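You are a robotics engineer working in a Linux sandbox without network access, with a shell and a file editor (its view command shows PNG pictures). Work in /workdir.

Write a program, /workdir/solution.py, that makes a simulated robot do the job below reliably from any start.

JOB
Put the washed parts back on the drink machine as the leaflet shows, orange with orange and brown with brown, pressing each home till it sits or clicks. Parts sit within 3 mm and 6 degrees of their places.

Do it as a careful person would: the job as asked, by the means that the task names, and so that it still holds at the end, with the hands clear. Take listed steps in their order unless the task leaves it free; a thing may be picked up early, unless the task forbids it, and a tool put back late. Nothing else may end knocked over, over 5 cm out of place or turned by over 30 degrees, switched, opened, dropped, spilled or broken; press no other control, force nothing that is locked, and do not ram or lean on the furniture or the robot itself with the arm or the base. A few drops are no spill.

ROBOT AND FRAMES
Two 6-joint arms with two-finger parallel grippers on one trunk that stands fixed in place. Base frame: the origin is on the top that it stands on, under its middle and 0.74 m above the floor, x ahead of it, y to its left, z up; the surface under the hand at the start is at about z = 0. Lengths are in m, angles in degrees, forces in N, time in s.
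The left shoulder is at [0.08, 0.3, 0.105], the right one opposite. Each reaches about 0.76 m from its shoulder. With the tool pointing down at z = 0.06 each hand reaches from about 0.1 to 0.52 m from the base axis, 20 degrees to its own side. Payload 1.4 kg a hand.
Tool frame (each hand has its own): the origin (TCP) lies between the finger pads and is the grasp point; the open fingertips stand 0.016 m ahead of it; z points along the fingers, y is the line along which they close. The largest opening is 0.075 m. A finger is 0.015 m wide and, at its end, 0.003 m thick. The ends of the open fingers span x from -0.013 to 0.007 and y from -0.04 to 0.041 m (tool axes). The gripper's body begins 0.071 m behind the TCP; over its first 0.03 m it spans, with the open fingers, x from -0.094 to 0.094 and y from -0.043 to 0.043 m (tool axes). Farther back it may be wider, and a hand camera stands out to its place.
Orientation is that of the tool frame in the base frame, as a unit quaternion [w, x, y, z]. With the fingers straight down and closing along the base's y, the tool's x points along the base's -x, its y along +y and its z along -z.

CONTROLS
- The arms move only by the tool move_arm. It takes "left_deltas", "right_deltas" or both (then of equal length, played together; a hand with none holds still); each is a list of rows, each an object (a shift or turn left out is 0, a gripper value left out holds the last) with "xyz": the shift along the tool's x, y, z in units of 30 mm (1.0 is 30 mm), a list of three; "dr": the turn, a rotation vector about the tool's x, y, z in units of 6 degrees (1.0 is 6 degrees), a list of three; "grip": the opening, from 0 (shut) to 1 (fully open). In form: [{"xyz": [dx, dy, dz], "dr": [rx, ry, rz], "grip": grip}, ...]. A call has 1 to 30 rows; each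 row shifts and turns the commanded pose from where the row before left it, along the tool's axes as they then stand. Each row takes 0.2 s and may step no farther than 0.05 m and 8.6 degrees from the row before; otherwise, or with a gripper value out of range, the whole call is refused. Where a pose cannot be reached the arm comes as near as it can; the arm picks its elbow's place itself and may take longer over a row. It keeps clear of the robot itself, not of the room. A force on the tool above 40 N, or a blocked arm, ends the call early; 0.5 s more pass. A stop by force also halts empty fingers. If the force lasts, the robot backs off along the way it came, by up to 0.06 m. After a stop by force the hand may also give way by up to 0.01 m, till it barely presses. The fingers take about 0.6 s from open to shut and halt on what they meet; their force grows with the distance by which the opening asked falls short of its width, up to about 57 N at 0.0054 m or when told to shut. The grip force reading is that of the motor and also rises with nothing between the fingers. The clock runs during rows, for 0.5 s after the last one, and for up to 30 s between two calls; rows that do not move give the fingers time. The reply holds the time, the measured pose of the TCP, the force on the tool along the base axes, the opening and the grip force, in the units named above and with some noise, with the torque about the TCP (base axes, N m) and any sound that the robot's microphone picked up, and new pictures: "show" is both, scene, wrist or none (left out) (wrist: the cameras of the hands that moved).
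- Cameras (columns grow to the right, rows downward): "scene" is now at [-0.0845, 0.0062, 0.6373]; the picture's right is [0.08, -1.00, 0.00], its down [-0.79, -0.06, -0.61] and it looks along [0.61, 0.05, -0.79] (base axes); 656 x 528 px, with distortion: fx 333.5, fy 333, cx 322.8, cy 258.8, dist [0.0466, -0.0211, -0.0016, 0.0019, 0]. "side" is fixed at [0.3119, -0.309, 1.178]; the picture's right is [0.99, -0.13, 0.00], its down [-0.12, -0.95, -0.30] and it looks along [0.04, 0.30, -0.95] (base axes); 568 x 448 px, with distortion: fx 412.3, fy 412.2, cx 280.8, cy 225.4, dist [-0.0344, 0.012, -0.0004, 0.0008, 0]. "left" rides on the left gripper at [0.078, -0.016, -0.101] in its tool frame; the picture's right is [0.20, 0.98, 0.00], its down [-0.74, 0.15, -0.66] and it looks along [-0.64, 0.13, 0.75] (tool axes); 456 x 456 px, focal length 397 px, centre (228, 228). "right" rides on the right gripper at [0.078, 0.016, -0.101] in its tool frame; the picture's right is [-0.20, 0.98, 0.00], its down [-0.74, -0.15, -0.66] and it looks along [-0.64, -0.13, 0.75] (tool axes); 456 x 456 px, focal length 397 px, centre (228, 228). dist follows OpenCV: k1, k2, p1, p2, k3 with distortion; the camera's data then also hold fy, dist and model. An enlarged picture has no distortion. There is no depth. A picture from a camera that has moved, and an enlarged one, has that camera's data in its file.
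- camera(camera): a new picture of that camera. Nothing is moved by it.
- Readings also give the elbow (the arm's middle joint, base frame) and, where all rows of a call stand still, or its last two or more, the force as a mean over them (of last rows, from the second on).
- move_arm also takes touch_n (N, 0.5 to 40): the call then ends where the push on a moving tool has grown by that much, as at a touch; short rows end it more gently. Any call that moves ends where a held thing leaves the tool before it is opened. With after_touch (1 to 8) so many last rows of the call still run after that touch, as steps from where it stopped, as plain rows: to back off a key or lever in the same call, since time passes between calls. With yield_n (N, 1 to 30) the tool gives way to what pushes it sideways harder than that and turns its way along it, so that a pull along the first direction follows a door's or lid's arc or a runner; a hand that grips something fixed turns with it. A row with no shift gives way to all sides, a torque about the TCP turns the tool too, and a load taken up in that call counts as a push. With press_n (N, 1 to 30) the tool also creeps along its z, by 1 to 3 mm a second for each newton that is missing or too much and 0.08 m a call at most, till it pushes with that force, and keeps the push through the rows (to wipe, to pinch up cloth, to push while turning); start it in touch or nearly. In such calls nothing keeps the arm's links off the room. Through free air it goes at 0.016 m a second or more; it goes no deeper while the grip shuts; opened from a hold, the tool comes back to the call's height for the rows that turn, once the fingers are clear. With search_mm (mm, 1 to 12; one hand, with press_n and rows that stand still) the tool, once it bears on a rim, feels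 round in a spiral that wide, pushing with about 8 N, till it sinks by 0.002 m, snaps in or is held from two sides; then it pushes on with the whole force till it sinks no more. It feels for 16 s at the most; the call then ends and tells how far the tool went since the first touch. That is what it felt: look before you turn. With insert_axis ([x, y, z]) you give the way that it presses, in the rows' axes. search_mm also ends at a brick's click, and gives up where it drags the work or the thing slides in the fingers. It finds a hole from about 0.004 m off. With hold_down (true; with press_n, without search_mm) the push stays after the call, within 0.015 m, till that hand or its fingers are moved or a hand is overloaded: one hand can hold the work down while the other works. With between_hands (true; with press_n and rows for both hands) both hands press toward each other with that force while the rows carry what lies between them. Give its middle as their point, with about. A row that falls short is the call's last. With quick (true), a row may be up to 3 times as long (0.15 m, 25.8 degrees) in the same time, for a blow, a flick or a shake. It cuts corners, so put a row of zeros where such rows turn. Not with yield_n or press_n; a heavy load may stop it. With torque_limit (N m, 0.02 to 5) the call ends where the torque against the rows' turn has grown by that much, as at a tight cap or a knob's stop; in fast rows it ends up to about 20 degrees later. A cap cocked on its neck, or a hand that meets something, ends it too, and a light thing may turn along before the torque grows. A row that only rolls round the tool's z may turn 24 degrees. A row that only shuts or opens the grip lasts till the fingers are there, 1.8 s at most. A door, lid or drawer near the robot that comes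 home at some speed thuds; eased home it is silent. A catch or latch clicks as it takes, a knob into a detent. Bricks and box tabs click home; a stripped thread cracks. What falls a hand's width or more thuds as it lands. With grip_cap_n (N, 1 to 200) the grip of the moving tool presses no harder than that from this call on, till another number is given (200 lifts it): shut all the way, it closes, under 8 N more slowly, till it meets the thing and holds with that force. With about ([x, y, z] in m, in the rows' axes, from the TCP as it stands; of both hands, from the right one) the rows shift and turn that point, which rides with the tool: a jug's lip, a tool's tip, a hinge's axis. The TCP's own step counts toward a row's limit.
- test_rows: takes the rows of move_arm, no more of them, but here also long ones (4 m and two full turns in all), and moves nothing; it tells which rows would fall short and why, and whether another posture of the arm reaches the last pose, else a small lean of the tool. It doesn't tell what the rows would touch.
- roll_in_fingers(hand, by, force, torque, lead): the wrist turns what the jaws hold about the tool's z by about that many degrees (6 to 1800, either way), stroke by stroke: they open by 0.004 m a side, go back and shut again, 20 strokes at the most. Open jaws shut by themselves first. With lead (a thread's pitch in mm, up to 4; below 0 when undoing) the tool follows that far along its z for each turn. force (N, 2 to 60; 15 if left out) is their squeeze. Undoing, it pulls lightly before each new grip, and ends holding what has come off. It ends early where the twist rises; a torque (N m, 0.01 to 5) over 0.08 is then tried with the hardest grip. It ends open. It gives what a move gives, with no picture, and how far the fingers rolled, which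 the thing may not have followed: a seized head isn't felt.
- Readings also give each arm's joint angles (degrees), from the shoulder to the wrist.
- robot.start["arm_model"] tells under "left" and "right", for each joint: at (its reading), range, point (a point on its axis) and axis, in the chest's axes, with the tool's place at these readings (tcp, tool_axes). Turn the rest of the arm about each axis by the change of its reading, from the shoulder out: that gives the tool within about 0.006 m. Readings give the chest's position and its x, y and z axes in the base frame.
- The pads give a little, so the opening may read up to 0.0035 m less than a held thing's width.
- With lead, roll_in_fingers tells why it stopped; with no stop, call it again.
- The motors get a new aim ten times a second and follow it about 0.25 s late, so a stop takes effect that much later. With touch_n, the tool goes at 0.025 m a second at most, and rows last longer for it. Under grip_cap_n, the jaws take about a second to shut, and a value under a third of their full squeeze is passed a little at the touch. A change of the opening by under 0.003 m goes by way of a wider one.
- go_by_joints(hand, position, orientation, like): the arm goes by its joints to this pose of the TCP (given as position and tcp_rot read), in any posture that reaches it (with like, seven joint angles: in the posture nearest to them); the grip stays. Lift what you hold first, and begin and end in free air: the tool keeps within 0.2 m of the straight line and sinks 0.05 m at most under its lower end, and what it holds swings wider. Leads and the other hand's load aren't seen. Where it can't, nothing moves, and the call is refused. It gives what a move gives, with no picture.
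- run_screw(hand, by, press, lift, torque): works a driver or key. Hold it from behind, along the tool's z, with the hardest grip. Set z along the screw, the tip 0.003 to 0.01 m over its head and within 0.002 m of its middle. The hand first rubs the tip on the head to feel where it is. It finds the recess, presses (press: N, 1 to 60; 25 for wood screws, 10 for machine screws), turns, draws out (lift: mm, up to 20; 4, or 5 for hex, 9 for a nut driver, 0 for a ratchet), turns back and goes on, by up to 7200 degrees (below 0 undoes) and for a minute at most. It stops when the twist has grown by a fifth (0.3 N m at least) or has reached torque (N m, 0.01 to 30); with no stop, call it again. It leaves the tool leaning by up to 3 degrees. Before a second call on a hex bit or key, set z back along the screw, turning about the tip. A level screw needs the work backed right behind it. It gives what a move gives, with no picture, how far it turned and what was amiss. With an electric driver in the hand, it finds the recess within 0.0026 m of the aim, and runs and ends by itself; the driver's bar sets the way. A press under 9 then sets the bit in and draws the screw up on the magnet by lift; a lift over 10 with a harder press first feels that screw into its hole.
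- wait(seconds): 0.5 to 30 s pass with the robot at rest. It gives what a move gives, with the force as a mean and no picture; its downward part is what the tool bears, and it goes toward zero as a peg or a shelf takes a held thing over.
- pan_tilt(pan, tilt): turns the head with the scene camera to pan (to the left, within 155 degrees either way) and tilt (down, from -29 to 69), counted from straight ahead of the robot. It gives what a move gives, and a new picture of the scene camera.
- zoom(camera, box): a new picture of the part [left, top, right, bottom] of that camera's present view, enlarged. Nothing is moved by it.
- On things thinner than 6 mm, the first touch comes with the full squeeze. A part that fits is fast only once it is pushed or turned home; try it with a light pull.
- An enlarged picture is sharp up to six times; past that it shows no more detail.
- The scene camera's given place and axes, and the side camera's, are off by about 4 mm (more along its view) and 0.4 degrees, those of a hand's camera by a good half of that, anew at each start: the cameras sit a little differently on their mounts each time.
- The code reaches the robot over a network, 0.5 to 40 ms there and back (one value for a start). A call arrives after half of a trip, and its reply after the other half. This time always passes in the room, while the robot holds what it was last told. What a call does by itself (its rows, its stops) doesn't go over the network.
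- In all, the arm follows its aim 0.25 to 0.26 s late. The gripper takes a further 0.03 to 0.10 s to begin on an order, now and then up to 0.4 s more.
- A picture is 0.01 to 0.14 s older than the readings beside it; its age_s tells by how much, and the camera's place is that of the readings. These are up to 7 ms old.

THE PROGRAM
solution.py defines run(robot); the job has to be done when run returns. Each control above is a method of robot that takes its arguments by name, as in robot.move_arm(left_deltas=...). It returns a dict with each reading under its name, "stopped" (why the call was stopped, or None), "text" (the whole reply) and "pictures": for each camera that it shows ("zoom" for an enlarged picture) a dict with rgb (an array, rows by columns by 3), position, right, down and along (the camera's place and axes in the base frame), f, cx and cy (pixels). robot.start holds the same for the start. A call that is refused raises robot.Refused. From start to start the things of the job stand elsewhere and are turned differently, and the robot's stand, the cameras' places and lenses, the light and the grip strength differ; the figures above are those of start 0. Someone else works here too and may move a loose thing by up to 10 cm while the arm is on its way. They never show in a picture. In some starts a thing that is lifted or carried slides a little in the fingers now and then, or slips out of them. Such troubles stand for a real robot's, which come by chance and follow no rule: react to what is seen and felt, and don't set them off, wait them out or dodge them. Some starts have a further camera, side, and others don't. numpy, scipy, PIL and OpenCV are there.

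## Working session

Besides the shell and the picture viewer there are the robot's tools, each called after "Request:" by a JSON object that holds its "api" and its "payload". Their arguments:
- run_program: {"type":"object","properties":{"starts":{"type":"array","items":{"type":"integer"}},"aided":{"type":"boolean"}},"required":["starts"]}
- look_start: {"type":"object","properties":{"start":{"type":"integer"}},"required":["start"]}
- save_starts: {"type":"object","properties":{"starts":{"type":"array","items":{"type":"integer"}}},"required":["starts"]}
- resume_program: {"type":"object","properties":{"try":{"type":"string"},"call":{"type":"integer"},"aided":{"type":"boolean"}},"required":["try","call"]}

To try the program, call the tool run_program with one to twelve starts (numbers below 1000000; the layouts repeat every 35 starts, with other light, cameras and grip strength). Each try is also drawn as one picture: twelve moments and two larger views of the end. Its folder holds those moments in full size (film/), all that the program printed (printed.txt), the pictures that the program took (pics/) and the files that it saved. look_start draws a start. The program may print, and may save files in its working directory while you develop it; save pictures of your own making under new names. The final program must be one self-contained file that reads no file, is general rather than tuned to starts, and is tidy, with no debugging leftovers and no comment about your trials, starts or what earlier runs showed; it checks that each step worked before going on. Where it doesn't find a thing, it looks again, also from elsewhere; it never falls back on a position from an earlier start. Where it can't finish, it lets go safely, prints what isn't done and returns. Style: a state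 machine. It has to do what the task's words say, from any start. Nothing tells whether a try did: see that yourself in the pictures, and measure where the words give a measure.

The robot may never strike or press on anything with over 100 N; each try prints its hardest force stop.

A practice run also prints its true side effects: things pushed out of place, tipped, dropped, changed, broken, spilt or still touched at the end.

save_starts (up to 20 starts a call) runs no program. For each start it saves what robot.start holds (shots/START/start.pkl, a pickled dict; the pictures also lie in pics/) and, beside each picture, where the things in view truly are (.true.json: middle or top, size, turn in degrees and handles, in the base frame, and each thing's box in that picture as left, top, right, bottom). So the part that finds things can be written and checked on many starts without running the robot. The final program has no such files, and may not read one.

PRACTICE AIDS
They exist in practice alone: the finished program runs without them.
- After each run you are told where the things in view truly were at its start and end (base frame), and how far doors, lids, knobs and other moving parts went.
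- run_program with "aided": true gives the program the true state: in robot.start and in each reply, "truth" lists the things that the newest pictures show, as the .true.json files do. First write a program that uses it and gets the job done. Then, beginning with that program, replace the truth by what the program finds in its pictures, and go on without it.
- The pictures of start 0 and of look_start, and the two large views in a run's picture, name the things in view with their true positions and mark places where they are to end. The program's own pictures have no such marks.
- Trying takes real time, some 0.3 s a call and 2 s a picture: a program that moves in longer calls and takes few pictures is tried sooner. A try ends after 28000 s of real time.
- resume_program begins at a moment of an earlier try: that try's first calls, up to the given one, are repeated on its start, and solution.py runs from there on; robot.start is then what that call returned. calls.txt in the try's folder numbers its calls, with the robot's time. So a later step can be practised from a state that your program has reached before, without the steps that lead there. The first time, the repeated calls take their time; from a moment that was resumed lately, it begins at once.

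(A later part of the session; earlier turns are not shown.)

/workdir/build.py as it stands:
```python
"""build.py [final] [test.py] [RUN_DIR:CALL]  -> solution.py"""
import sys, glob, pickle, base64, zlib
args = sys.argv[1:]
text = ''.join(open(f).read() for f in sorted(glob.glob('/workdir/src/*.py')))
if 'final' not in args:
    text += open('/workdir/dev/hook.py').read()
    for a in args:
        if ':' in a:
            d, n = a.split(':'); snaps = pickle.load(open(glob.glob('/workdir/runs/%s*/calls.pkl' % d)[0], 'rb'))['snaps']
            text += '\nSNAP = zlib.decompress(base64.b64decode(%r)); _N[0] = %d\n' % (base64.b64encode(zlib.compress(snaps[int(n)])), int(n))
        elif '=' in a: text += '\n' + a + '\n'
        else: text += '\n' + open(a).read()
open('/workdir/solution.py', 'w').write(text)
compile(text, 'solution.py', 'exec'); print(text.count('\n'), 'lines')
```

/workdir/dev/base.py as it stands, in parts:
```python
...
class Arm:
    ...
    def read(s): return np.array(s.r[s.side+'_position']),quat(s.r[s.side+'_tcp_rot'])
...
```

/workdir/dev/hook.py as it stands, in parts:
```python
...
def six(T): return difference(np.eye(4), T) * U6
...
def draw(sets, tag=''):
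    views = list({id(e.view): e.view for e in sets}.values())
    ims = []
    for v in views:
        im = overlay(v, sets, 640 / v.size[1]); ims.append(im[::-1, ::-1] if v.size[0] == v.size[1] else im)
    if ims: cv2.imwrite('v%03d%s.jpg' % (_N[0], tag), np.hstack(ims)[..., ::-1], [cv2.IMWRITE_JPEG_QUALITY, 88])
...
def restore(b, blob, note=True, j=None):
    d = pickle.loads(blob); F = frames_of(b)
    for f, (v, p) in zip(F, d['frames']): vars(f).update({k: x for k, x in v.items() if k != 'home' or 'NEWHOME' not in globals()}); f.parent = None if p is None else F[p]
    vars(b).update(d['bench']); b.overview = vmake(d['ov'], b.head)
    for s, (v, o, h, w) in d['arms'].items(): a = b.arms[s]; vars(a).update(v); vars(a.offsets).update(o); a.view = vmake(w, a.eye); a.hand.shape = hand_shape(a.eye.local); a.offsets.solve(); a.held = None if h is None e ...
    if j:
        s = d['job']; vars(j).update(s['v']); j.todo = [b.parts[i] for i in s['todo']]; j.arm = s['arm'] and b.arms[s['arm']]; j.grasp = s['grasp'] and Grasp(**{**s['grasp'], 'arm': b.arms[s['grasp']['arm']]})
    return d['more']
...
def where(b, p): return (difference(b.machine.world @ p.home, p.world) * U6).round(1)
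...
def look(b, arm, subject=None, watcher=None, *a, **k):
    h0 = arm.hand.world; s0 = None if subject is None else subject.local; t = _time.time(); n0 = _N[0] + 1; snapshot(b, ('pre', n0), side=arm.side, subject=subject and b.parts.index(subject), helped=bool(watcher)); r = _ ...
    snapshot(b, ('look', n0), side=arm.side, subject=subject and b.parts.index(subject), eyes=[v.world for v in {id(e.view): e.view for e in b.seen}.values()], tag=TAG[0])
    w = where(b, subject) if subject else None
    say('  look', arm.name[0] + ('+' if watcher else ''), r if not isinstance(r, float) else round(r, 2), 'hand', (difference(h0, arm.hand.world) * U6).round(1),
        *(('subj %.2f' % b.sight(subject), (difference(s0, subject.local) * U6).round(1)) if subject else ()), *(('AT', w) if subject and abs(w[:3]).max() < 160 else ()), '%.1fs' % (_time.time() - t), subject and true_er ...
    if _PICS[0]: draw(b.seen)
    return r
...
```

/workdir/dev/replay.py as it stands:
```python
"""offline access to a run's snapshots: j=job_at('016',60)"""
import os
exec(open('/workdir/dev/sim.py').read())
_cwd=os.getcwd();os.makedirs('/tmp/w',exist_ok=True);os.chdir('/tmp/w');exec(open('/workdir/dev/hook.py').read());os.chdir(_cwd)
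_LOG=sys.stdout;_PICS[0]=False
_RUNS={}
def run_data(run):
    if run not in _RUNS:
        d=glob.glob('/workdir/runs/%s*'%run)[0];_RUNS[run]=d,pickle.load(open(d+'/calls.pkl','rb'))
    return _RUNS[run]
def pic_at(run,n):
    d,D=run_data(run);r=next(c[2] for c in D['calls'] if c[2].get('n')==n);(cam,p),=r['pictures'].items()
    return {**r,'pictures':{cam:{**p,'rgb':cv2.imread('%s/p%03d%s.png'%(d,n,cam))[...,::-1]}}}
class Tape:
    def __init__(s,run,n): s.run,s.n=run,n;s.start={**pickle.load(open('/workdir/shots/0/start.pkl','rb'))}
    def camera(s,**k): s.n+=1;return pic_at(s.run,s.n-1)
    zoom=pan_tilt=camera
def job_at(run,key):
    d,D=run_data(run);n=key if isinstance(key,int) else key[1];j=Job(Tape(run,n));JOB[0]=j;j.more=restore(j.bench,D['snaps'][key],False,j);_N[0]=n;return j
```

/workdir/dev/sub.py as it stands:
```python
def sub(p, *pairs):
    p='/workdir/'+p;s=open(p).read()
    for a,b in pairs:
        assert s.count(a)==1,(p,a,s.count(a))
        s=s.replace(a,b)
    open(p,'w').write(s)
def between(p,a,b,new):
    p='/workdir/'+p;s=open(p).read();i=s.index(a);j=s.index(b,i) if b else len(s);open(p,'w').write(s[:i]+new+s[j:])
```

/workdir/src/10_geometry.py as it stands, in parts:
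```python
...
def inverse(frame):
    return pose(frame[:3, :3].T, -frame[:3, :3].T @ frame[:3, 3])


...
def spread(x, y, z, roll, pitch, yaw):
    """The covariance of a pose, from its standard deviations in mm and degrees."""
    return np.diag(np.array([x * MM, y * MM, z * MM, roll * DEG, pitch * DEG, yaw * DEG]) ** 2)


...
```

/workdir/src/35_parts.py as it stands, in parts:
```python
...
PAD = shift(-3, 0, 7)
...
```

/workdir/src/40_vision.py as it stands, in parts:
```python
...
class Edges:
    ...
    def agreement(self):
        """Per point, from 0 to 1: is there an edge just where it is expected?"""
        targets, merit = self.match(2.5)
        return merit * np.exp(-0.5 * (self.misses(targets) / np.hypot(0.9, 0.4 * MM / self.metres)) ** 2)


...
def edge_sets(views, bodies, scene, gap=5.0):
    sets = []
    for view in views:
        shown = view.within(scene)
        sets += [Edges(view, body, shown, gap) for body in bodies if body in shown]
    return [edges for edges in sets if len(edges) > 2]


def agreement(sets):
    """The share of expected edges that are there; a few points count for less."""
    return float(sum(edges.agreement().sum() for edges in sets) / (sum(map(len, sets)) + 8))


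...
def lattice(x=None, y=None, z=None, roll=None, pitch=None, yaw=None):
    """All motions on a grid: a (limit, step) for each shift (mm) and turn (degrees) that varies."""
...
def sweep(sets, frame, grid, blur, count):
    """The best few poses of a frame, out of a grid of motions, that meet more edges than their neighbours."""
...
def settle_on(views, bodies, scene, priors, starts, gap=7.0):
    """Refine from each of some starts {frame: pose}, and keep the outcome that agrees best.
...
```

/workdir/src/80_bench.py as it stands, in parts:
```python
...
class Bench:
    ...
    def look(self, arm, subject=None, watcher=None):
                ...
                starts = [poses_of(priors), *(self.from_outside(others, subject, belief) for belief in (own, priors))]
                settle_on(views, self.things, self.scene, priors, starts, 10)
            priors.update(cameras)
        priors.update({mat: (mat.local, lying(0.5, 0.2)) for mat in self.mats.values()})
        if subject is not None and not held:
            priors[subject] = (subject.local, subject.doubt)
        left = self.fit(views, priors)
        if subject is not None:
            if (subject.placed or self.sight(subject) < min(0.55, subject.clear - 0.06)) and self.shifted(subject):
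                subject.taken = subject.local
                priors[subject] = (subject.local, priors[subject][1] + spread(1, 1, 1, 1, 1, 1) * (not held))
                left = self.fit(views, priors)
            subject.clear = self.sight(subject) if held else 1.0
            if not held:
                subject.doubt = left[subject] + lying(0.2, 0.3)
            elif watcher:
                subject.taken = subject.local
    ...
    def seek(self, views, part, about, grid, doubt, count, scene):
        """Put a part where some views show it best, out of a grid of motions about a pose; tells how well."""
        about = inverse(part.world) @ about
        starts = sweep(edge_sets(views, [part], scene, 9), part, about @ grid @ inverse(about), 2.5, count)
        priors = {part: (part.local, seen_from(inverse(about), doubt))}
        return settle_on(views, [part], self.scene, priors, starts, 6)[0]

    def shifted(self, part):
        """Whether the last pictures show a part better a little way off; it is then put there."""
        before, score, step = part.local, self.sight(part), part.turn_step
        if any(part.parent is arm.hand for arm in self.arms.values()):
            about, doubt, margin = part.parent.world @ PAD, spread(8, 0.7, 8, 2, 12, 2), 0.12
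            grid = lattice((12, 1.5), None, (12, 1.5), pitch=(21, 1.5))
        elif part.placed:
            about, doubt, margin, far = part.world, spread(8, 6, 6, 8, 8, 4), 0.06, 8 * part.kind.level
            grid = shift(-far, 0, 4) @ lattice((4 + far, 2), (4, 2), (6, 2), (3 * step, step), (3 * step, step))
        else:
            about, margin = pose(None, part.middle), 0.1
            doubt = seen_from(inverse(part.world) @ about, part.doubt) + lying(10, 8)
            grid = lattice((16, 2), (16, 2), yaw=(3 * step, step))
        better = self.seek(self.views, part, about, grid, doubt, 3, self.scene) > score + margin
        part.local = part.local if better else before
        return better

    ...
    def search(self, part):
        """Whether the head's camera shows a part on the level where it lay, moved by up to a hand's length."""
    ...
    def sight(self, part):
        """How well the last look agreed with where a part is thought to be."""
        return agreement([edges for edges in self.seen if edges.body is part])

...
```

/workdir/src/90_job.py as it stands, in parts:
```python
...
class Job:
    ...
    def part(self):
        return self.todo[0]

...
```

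```bash
cd /workdir && cat > /tmp/t.py <<'EOF'
exec(open('/workdir/dev/replay.py').read())
run='023_start1';d,D=run_data(run);rows=[]
k=('pre',40)
j=job_at(run,k);b=j.bench;m=j.more;arm=b.arms[m['side']];sub_=b.parts[m['subject']]
_N[0]=k[1]-1
b.look(arm,sub_,b.arms[-arm.side])
os.chdir('/tmp/w');draw(b.seen,'n')
a=cv2.imread('/tmp/w/v%03dn.jpg'%_N[0]);o=cv2.imread(sorted(glob.glob(d+'/v04[0-3].jpg'))[0])
cv2.imwrite('/tmp/a.png',np.vstack([a,o]))
print(a.shape,o.shape)
EOF
timeout 550 python3 /tmp/t.py 2>&1 | cut -c1-250; ./lq 023_start1 20 70
```

```text
[39 2s]   look l+ 0.66 hand [ 0.8 -1.3 -2.   0.1  0.   0.1] subj 0.42 [-0.7  5.6  3.7  0.3 -0.4  0.5] AT [-105.1    6.5    8.2    0.1    0.1    0.7] 1.9s  
         delta [ 0.   -1.29  1.63  0.96  0.78  0.5 ] machine:0.72/226 mat:0.53/140 pan:0.42/738 Rfunnel:0.72/51 Rtrap:0.68/86 Rcanister:0.73/16 Rlid:0.53/14 Lnozzle:0.56/15 Lfunnel:0.58/21 Ltrap:0.60/17 Lchute:0.79/27
(640, 2077, 3) (640, 2077, 3)
 l 0.59 subj 0.58 [0.4 -1.7 0 0 0 -0.3]; l 0.53 subj 0.33 [-0.6 0.5 -0.2 0 0.3 0.8]; in hand 0.48 True [-1.1 -4.9 -4.3 -0.9 -0.2 -0.1]; l 0.55 subj 0.72 [-1.5 -5.1 -5 -1.6 0 0.1];
25 carry   | r 0.62 hand [3 -2 -2.3 0.5 0.2 -0.4]; in hand 0.47 False [0 0 0 0 0 0]; l+ 0.63 subj 0.46 [-0.3 -1.1 0.5 1 0.7 0 ] AT [-123.3 2.8 2.5 1.2 0.4 -0.2];
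32 align   | l+ 0.66 subj 0.48 [0.1 -1.2 -0.4 0.2 0 0 ] AT [-109.8 -0.5 2.5 -0.1 0.1 0.2];
38 enter   | felt: short by 2.0; l+ 0.67 subj 0.47 [0 -0.4 -0.2 0 -0.1 0.1] AT [-103.3 -1.1 3.3 -0.3 0.4 0.3];
42 press   | l+ 0.63 subj 0.39 [-1.1 3 0.6 0.9 -0.3 1.6] AT [-86 -3.8 3.2 -0.7 7.5 8.7]; l+ 0.61 subj 0.30 [0.2 7.4 0.8 -0.1 0.5 0.8] AT [-82.6 1.5 3.6 -1.9 7.9 9 ]; TROUBLE Trouble('it does not go all the way in') ['press'];
52 recover   | l 0.63 subj 0.49 [-0.1 -0.4 -2.1 -1.5 1.1 0.4] AT [-83 1.4 1.4 -3.3 9 9.6];
53 carry   | r 0.51 hand [0.5 -0.6 -0.1 0 0 -0.1]; in hand 0.39 False [0 0 0 0 0 0]; l+ 0.64 subj 0.35 [0.5 -3.8 0.1 -0.1 -0.6 -1.3] AT [-126.2 -2.2 -0.5 0.4 -0.2 -0.6];
59 align   | l+ 0.68 subj 0.35 [0.4 -0.7 -0.5 -0.2 -0.5 -0.7] AT [-110 -0.5 2.6 -0.3 -0.5 -0.6];
64 enter   | felt: short by 0.7; l+ 0.66 subj 0.35 [0.5 -4 0.2 1.9 0.2 -0.8] AT [-100.9 -3.7 3.6 1.3 0.2 -0.6];
68 press   |
```

View /tmp/a.png

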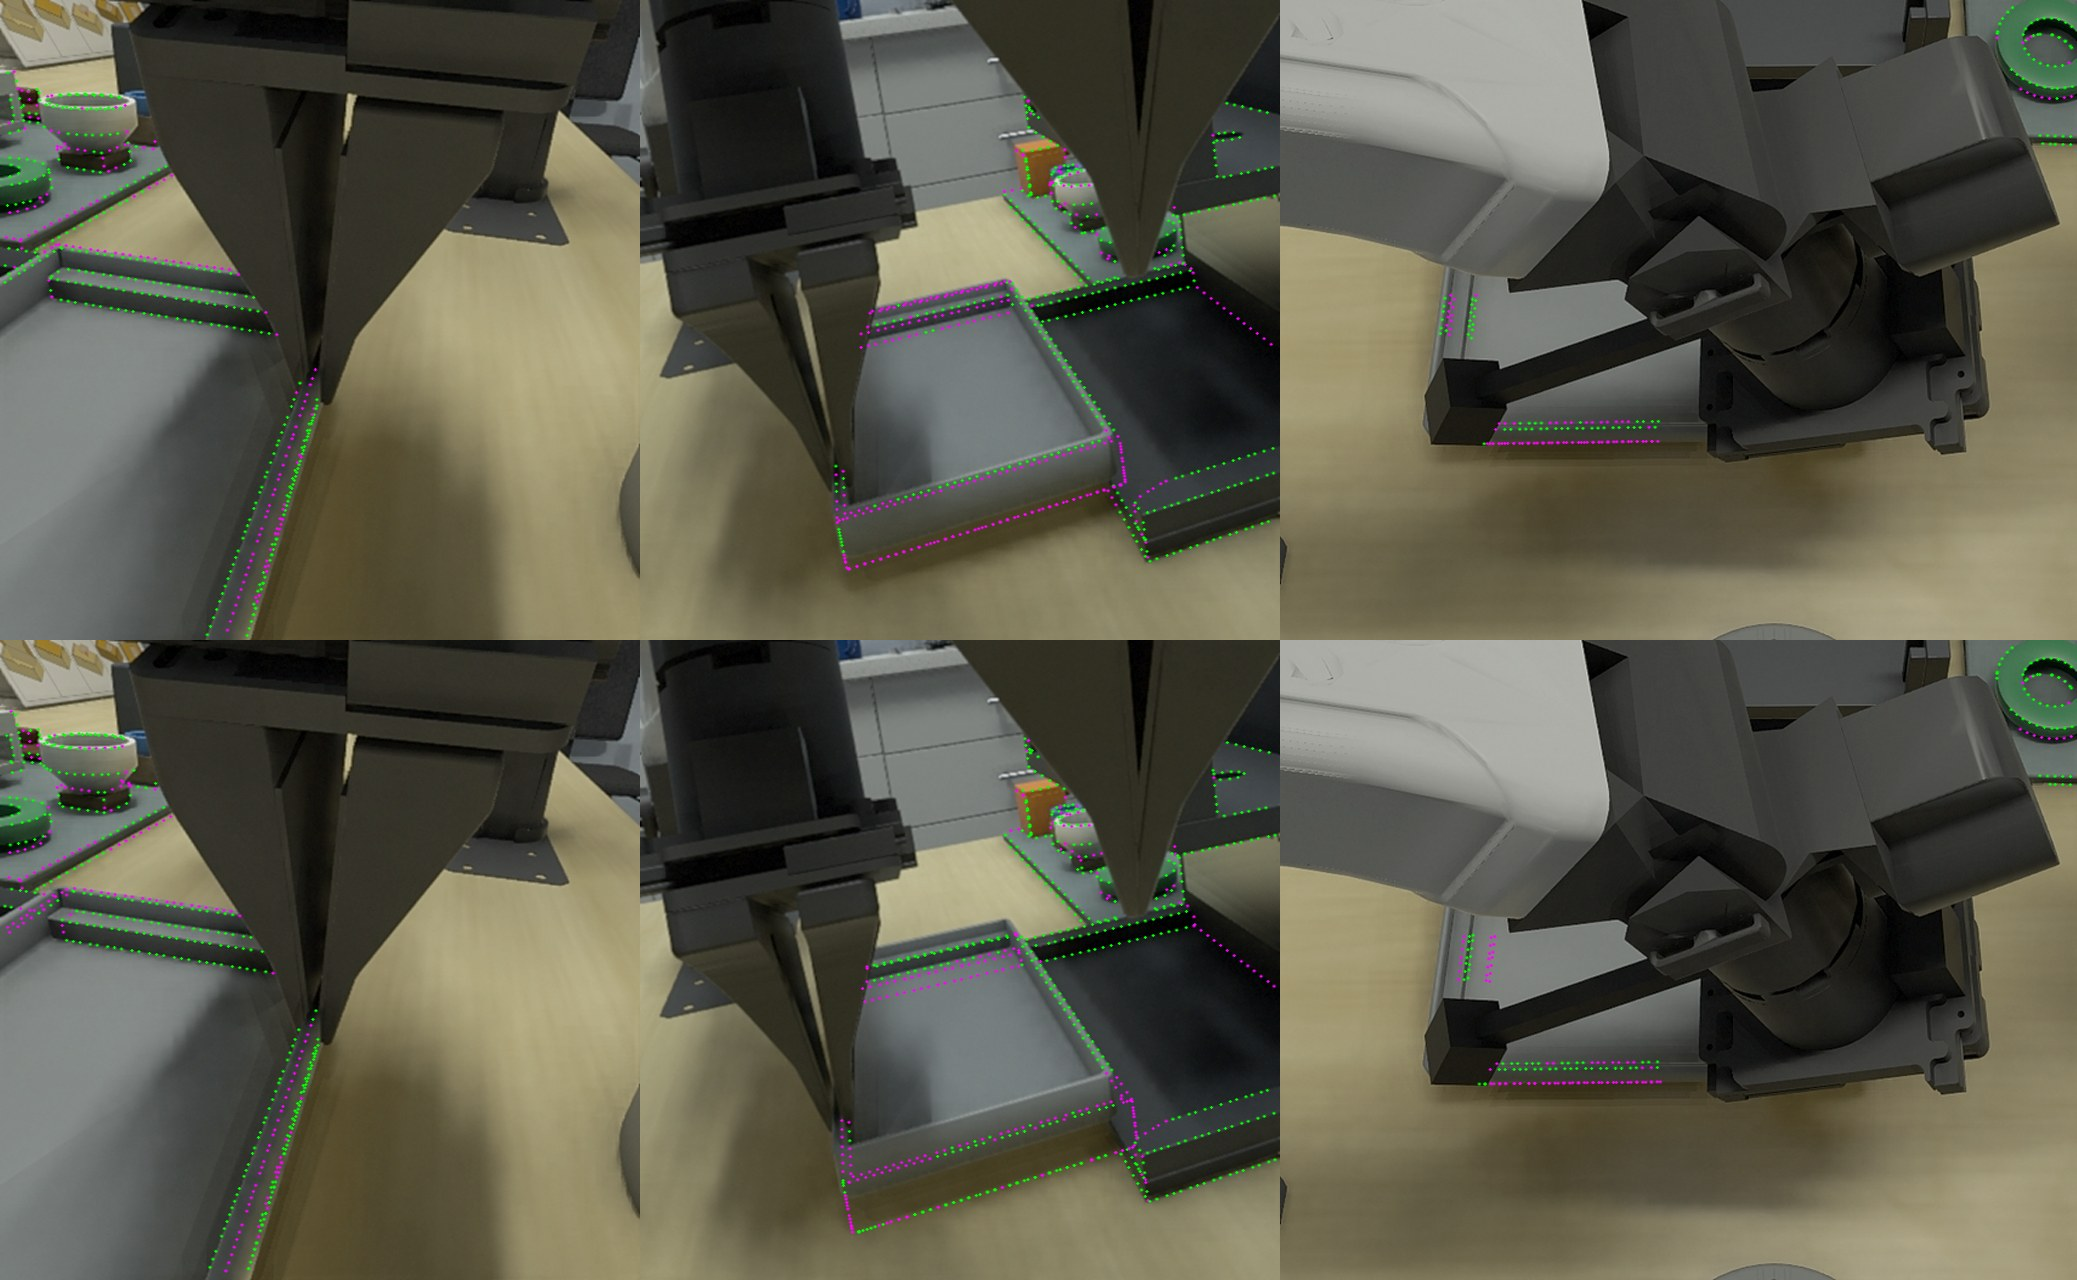

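```bash
cd /workdir && cat > /tmp/t.py <<'EOF'
exec(open('/workdir/dev/replay.py').read())
run='023_start1';d,D=run_data(run);rows=[]
k=('pre',40)
j=job_at(run,k);b=j.bench;m=j.more;arm=b.arms[m['side']];p=b.parts[m['subject']]
_N[0]=k[1]-1
b.look(arm,p,b.arms[-arm.side])
V=b.views
def rep(tag):
    sets=edge_sets(V,[p],b.scene,5);print(tag,where(b,p),[(round(agreement([e]),2),len(e)) for e in sets],six(inverse(PAD)@p.local).round(1))
rep('look')
p0=p.local
for name,views in (('outside',V[1:]),('watcher',V[1:2]),('all',V),('wrist',V[:1])):
    p.local=p0
    starts=sweep(edge_sets(views,[p],b.scene,6),p,lattice((4,1),(10,1),(10,1)),1.3,6)
    for st in starts:
        s,_=settle_on(views,[p],b.scene,{p:(p0,spread(8,8,8,3,3,3))},[st],5);rep('%s %.2f'%(name,s))
p.local=p0;starts=sweep(edge_sets(V[1:],[p],b.scene,6),p,lattice((4,1),(10,1),(10,1)),1.3,6);settle_on(V[1:],[p],b.scene,{p:(p0,spread(8,8,8,3,3,3))},starts,5)
os.chdir('/tmp/w');draw(edge_sets(V,b.things,b.scene,5),'n');os.system('cp v%03dn.jpg /tmp/a.jpg'%_N[0])
EOF
timeout 550 python3 /tmp/t.py 2>&1 | cut -c1-250
```

```text
[39 3s]   look l+ 0.66 hand [ 0.8 -1.3 -2.   0.1  0.   0.1] subj 0.42 [-0.7  5.6  3.7  0.3 -0.4  0.5] AT [-105.1    6.5    8.2    0.1    0.1    0.7] 2.6s  
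         delta [ 0.   -1.29  1.63  0.96  0.78  0.5 ] machine:0.72/226 mat:0.53/140 pan:0.42/738 Rfunnel:0.72/51 Rtrap:0.68/86 Rcanister:0.73/16 Rlid:0.53/14 Lnozzle:0.56/15 Lfunnel:0.58/21 Ltrap:0.60/17 Lchute:0.79/27
look [-105.1    6.5    8.2    0.1    0.1    0.7] [(0.59, 351), (0.26, 385), (0.37, 151)] [  56.7   47.4   -0.5 -117.4 -116.    20.6]
outside 0.52 [-106.     8.3    9.7    0.2    0.1    0.5] [(0.48, 347), (0.54, 377), (0.44, 152)] [  57.9   46.5   -2.4 -117.1 -116.    20.6]
outside 0.51 [-105.4   12.     8.     0.5    0.2    0.6] [(0.34, 357), (0.57, 369), (0.32, 147)] [  62.    47.1   -2.1 -117.  -115.7   20.9]
outside 0.45 [-109.3   10.8   -2.4    0.8    1.1    0.7] [(0.17, 384), (0.39, 384), (0.54, 173)] [  64.2   43.3    8.1 -116.8 -114.9   20.3]
outside 0.49 [-105.    14.9    6.7    0.7    0.1    0.6] [(0.37, 362), (0.57, 371), (0.29, 150)] [  65.1   47.6   -1.9 -117.  -115.6   21.1]
outside 0.44 [-107.9   -2.3   14.4   -0.4    0.5    0.1] [(0.29, 320), (0.46, 391), (0.33, 150)] [  46.3   44.6   -3.3 -117.  -116.5   19.6]
outside 0.40 [-101.7   10.4   -2.2    0.8    0.9    1.4] [(0.29, 367), (0.39, 399), (0.41, 154)] [  63.8   50.9    7.9 -117.6 -114.4   20.6]
watcher 0.57 [-105.2   12.6    7.7    0.5    0.1    0.5] [(0.41, 357), (0.58, 372), (0.3, 152)] [  62.6   47.3   -2.1 -116.9 -115.9   20.9]
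watcher 0.55 [-105.8    9.4    9.2    0.3    0.     0.3] [(0.41, 348), (0.55, 381), (0.34, 151)] [  59.    46.7   -2.3 -116.9 -116.2   20.8]
watcher 0.58 [-105.1   12.8    7.6    0.5    0.1    0.4] [(0.41, 357), (0.58, 370), (0.28, 152)] [  62.8   47.4   -2.  -116.9 -115.9   20.9]
watcher 0.54 [-106.7    4.6   11.3   -0.    -0.     0.2] [(0.29, 341), (0.54, 385), (0.29, 149)] [  53.8   45.8   -2.8 -117.  -116.5   20.5]
watcher 0.58 [-105.3   12.5    7.8    0.5    0.1    0.5] [(0.39, 361), (0.58, 373), (0.3, 151)] [  62.4   47.3   -2.1 -116.9 -115.8   20.9]
watcher 0.55 [-106.8    4.1   11.5   -0.1   -0.1    0.2] [(0.3, 340), (0.54, 386), (0.26, 149)] [  53.3   45.7   -2.8 -117.  -116.6   20.5]
all 0.53 [-105.9    8.4    9.5    0.2    0.5    0.7] [(0.56, 345), (0.52, 374), (0.44, 152)] [  58.    46.6   -2.4 -117.2 -115.6   20.3]
all 0.50 [-109.1    8.4    9.6    0.2    0.4    0.7] [(0.58, 353), (0.46, 376), (0.4, 153)] [  58.    43.5   -2.4 -117.3 -115.6   20.4]
all 0.45 [-104.2   -0.5    3.6   -0.2    0.4    0.3] [(0.56, 343), (0.4, 395), (0.32, 151)] [  51.6   48.4    6.2 -117.1 -116.3   19.9]
all 0.42 [-102.2   -0.6    3.5   -0.3    0.6    0.8] [(0.59, 336), (0.37, 405), (0.17, 150)] [  51.6   50.4    6.3 -117.7 -115.7   19.7]
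all 0.42 [-107.7   -0.5    3.6   -0.3    0.4    0. ] [(0.57, 352), (0.35, 401), (0.29, 156)] [  51.7   44.9    6.3 -116.8 -116.6   19.8]
all 0.40 [-101.4    8.4    9.6    0.3    0.5    0.8] [(0.45, 340), (0.39, 393), (0.26, 150)] [  58.    51.1   -2.4 -117.3 -115.5   20.3]
wrist 0.59 [-105.2    6.5    7.9   -0.1    0.2    0.8] [(0.58, 350), (0.27, 385), (0.39, 148)] [  56.8   47.4   -0.2 -117.6 -115.8   20.3]
wrist 0.64 [-102.6    3.5    5.9   -0.3    0.1    0.9] [(0.64, 339), (0.18, 400), (0.13, 148)] [  54.6   50.     2.7 -117.8 -116.    20.3]
wrist 0.62 [-102.6    3.2    6.1    0.     0.1    1. ] [(0.63, 343), (0.14, 398), (0.12, 148)] [  54.3   49.9    2.6 -117.8 -115.6   20.6]
wrist 0.63 [-102.6    3.4    5.8   -0.2    0.1    0.9] [(0.64, 343), (0.17, 400), (0.13, 147)] [  54.5   50.     2.8 -117.8 -115.9   20.3]
wrist 0.59 [-109.1   11.3   10.3   -0.5    0.3    0.7] [(0.6, 350), (0.24, 367), (0.27, 156)] [  60.5   43.4   -4.  -117.7 -116.1   19.8]
wrist 0.60 [-109.1   11.5   10.3   -0.5    0.3    0.7] [(0.6, 354), (0.22, 369), (0.27, 155)] [  60.6   43.4   -4.1 -117.7 -116.2   19.8]
```

```bash
cd /workdir && python3 - <<'EOF'
exec(open('/workdir/dev/sub.py').read())
sub('src/80_bench.py',("""            if (subject.placed or self.sight(subject) < min(0.55, subject.clear - 0.06)) and self.shifted(subject):""",
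"""            doubtful = watcher or subject.placed or self.sight(subject) < min(0.55, subject.clear - 0.06)
            if doubtful and self.shifted(subject):"""),
("""            about, doubt, margin = part.parent.world @ PAD, spread(8, 0.7, 8, 2, 12, 2), 0.12
""","""            about, doubt = part.parent.world @ PAD, spread(8, 0.7, 8, 2, 12, 2)
            margin = 0.12 if len(self.views) == 1 else 0.04
"""))
EOF
cat > /tmp/t.py <<'EOF'
exec(open('/workdir/dev/replay.py').read())
import io;_LOG=io.StringIO()
import random
for run in sys.argv[1:]:
    d,D=run_data(run);keys=[k for k in D['snaps'] if isinstance(k,tuple) and k[0]=='pre' and ('look',k[1]) in D['snaps']]
    seen={}
    for k in keys:
        m=pickle.loads(D['snaps'][k])['more']
        if not m['helped']: continue
        tag=pickle.loads(D['snaps'][('look',k[1])])['more']['tag']
        if tag not in('carry',) or seen.get(m['subject']): continue
        seen[m['subject']]=1
        j=job_at(run,k);b=j.bench;arm=b.arms[m['side']];p=b.parts[m['subject']];_N[0]=k[1]-1;_LOG.seek(0);_LOG.truncate();t=time.time()
        b.look(arm,p,b.arms[-arm.side]);new=where(b,p);s=[round(agreement([e]),2) for e in b.seen if e.body is p];t=time.time()-t
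        old=re.search(r'\[%d \S+\]   look \S+ \S+ hand \[[^]]*\] subj (\S+) \[[^]]*\] AT (\[[^]]*\])'%(k[1]+2),open(d+'/log.txt').read()) if (re:=__import__('re')) else 0
        restore(b,D['snaps'][('look',k[1])],False,j)
        print(run[-1],k[1],p.title[:10].ljust(10),'%.2f'%0 if 0 else '',old and old[1],s,(new-where(b,p)).round(1),'^' if 'shifted' in _LOG.getvalue() else '','%.1fs'%t,flush=True)
EOF
(timeout 550 python3 /tmp/t.py 023_start1 > /tmp/o1 2>&1 &  timeout 550 python3 /tmp/t.py 023_start2 > /tmp/o2 2>&1; wait); cut -c1-150 /tmp/o1 /tmp/o2
```

```text
1 30 pan         0.46 [0.55, 0.3, 0.4] [-5.   7.1  5.5  0.5  0.3  1.5]  4.3s
1 118 grille      0.42 [0.54, 0.4] [ 2.5  0.5 -0.9  0.1  1.4  1. ]  7.2s
2 30 pan         0.49 [0.58, 0.43, 0.48] [ 0.3  2.7  0.8 -1.1 -0.2  0.1]  5.0s
2 108 grille      0.51 [0.52, 0.56] [ 2.7 -6.8 -1.8  0.3  0.3  0.6]  6.7s
2 279 left nozzl  0.65 [0.64, 0.54, 0.57] [ 0.1  0.1  0.3 -0.2  0.1  0. ]  2.5s
2 308 right nozz  0.61 [0.55, 0.59, 0.42] [0.1 0.1 0.3 0.  0.  0. ]  2.6s
2 336 left funne  0.56 [0.55, 0.43, 0.61] [0.1 0.1 0.3 0.  0.  0. ]  2.7s
2 372 right funn  0.52 [0.48, 0.41, 0.65] [0.1 0.  0.3 0.  0.  0. ]  4.6s
2 403 left trap   0.62 [0.56, 0.6, 0.36] [0.1 0.1 0.3 0.  0.  0. ]  3.4s
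2 437 right trap  0.56 [0.53, 0.56, 0.34] [ 0.2  0.1  0.4  0.1 -0.2  0. ]  4.2s
2 470 left canis  0.71 [0.71, 0.7, 0.68] [0.1 0.1 0.4 0.  0.  0.1]  4.1s
2 499 right cani  0.75 [0.79, 0.62, 0.76] [ 0.3  0.1  0.5  0.  -0.2  0. ]  4.3s
2 529 left auger  0.75 [0.67, 0.62, 0.62] [ 0.1  0.   0.3  0.   0.  -0.1]  3.7s
2 576 right auge  0.72 [0.62, 0.56, 0.68] [ 0.2  0.2  0.3  0.  -0.1  0.3]  7.0s
2 640 left chute  0.74 [0.7, 0.81, 0.54] [0.1 0.1 0.3 0.  0.  0. ]  4.7s
2 881 right chut  0.80 [0.74, 0.74, 0.74] [ 0.1  0.1  0.3  0.1 -0.1  0.1]  4.0s
2 927 left lid    0.59 [0.64, 0.55, 0.52] [ 0.4  0.1  0.2 -0.1 -0.1  0. ]  3.8s
2 1089 right lid   0.58 [0.72, 0.59, 0.72] [ 2.   0.1 -0.5 -0.2  0.  -0.1]  5.2s
2 1173 panel       0.80 [0.69, 0.66, 0.86] [-0.1  0.1  0.3  0.   0.   0. ]  7.7s
```

```bash
cd /workdir && python3 build.py SKIP=1 && df -h /workdir | tail -1 && du -sh runs
```

```text
2248 lines
/dev/vda        252G  3.3G   78G   4% /
1.7G	runs
```

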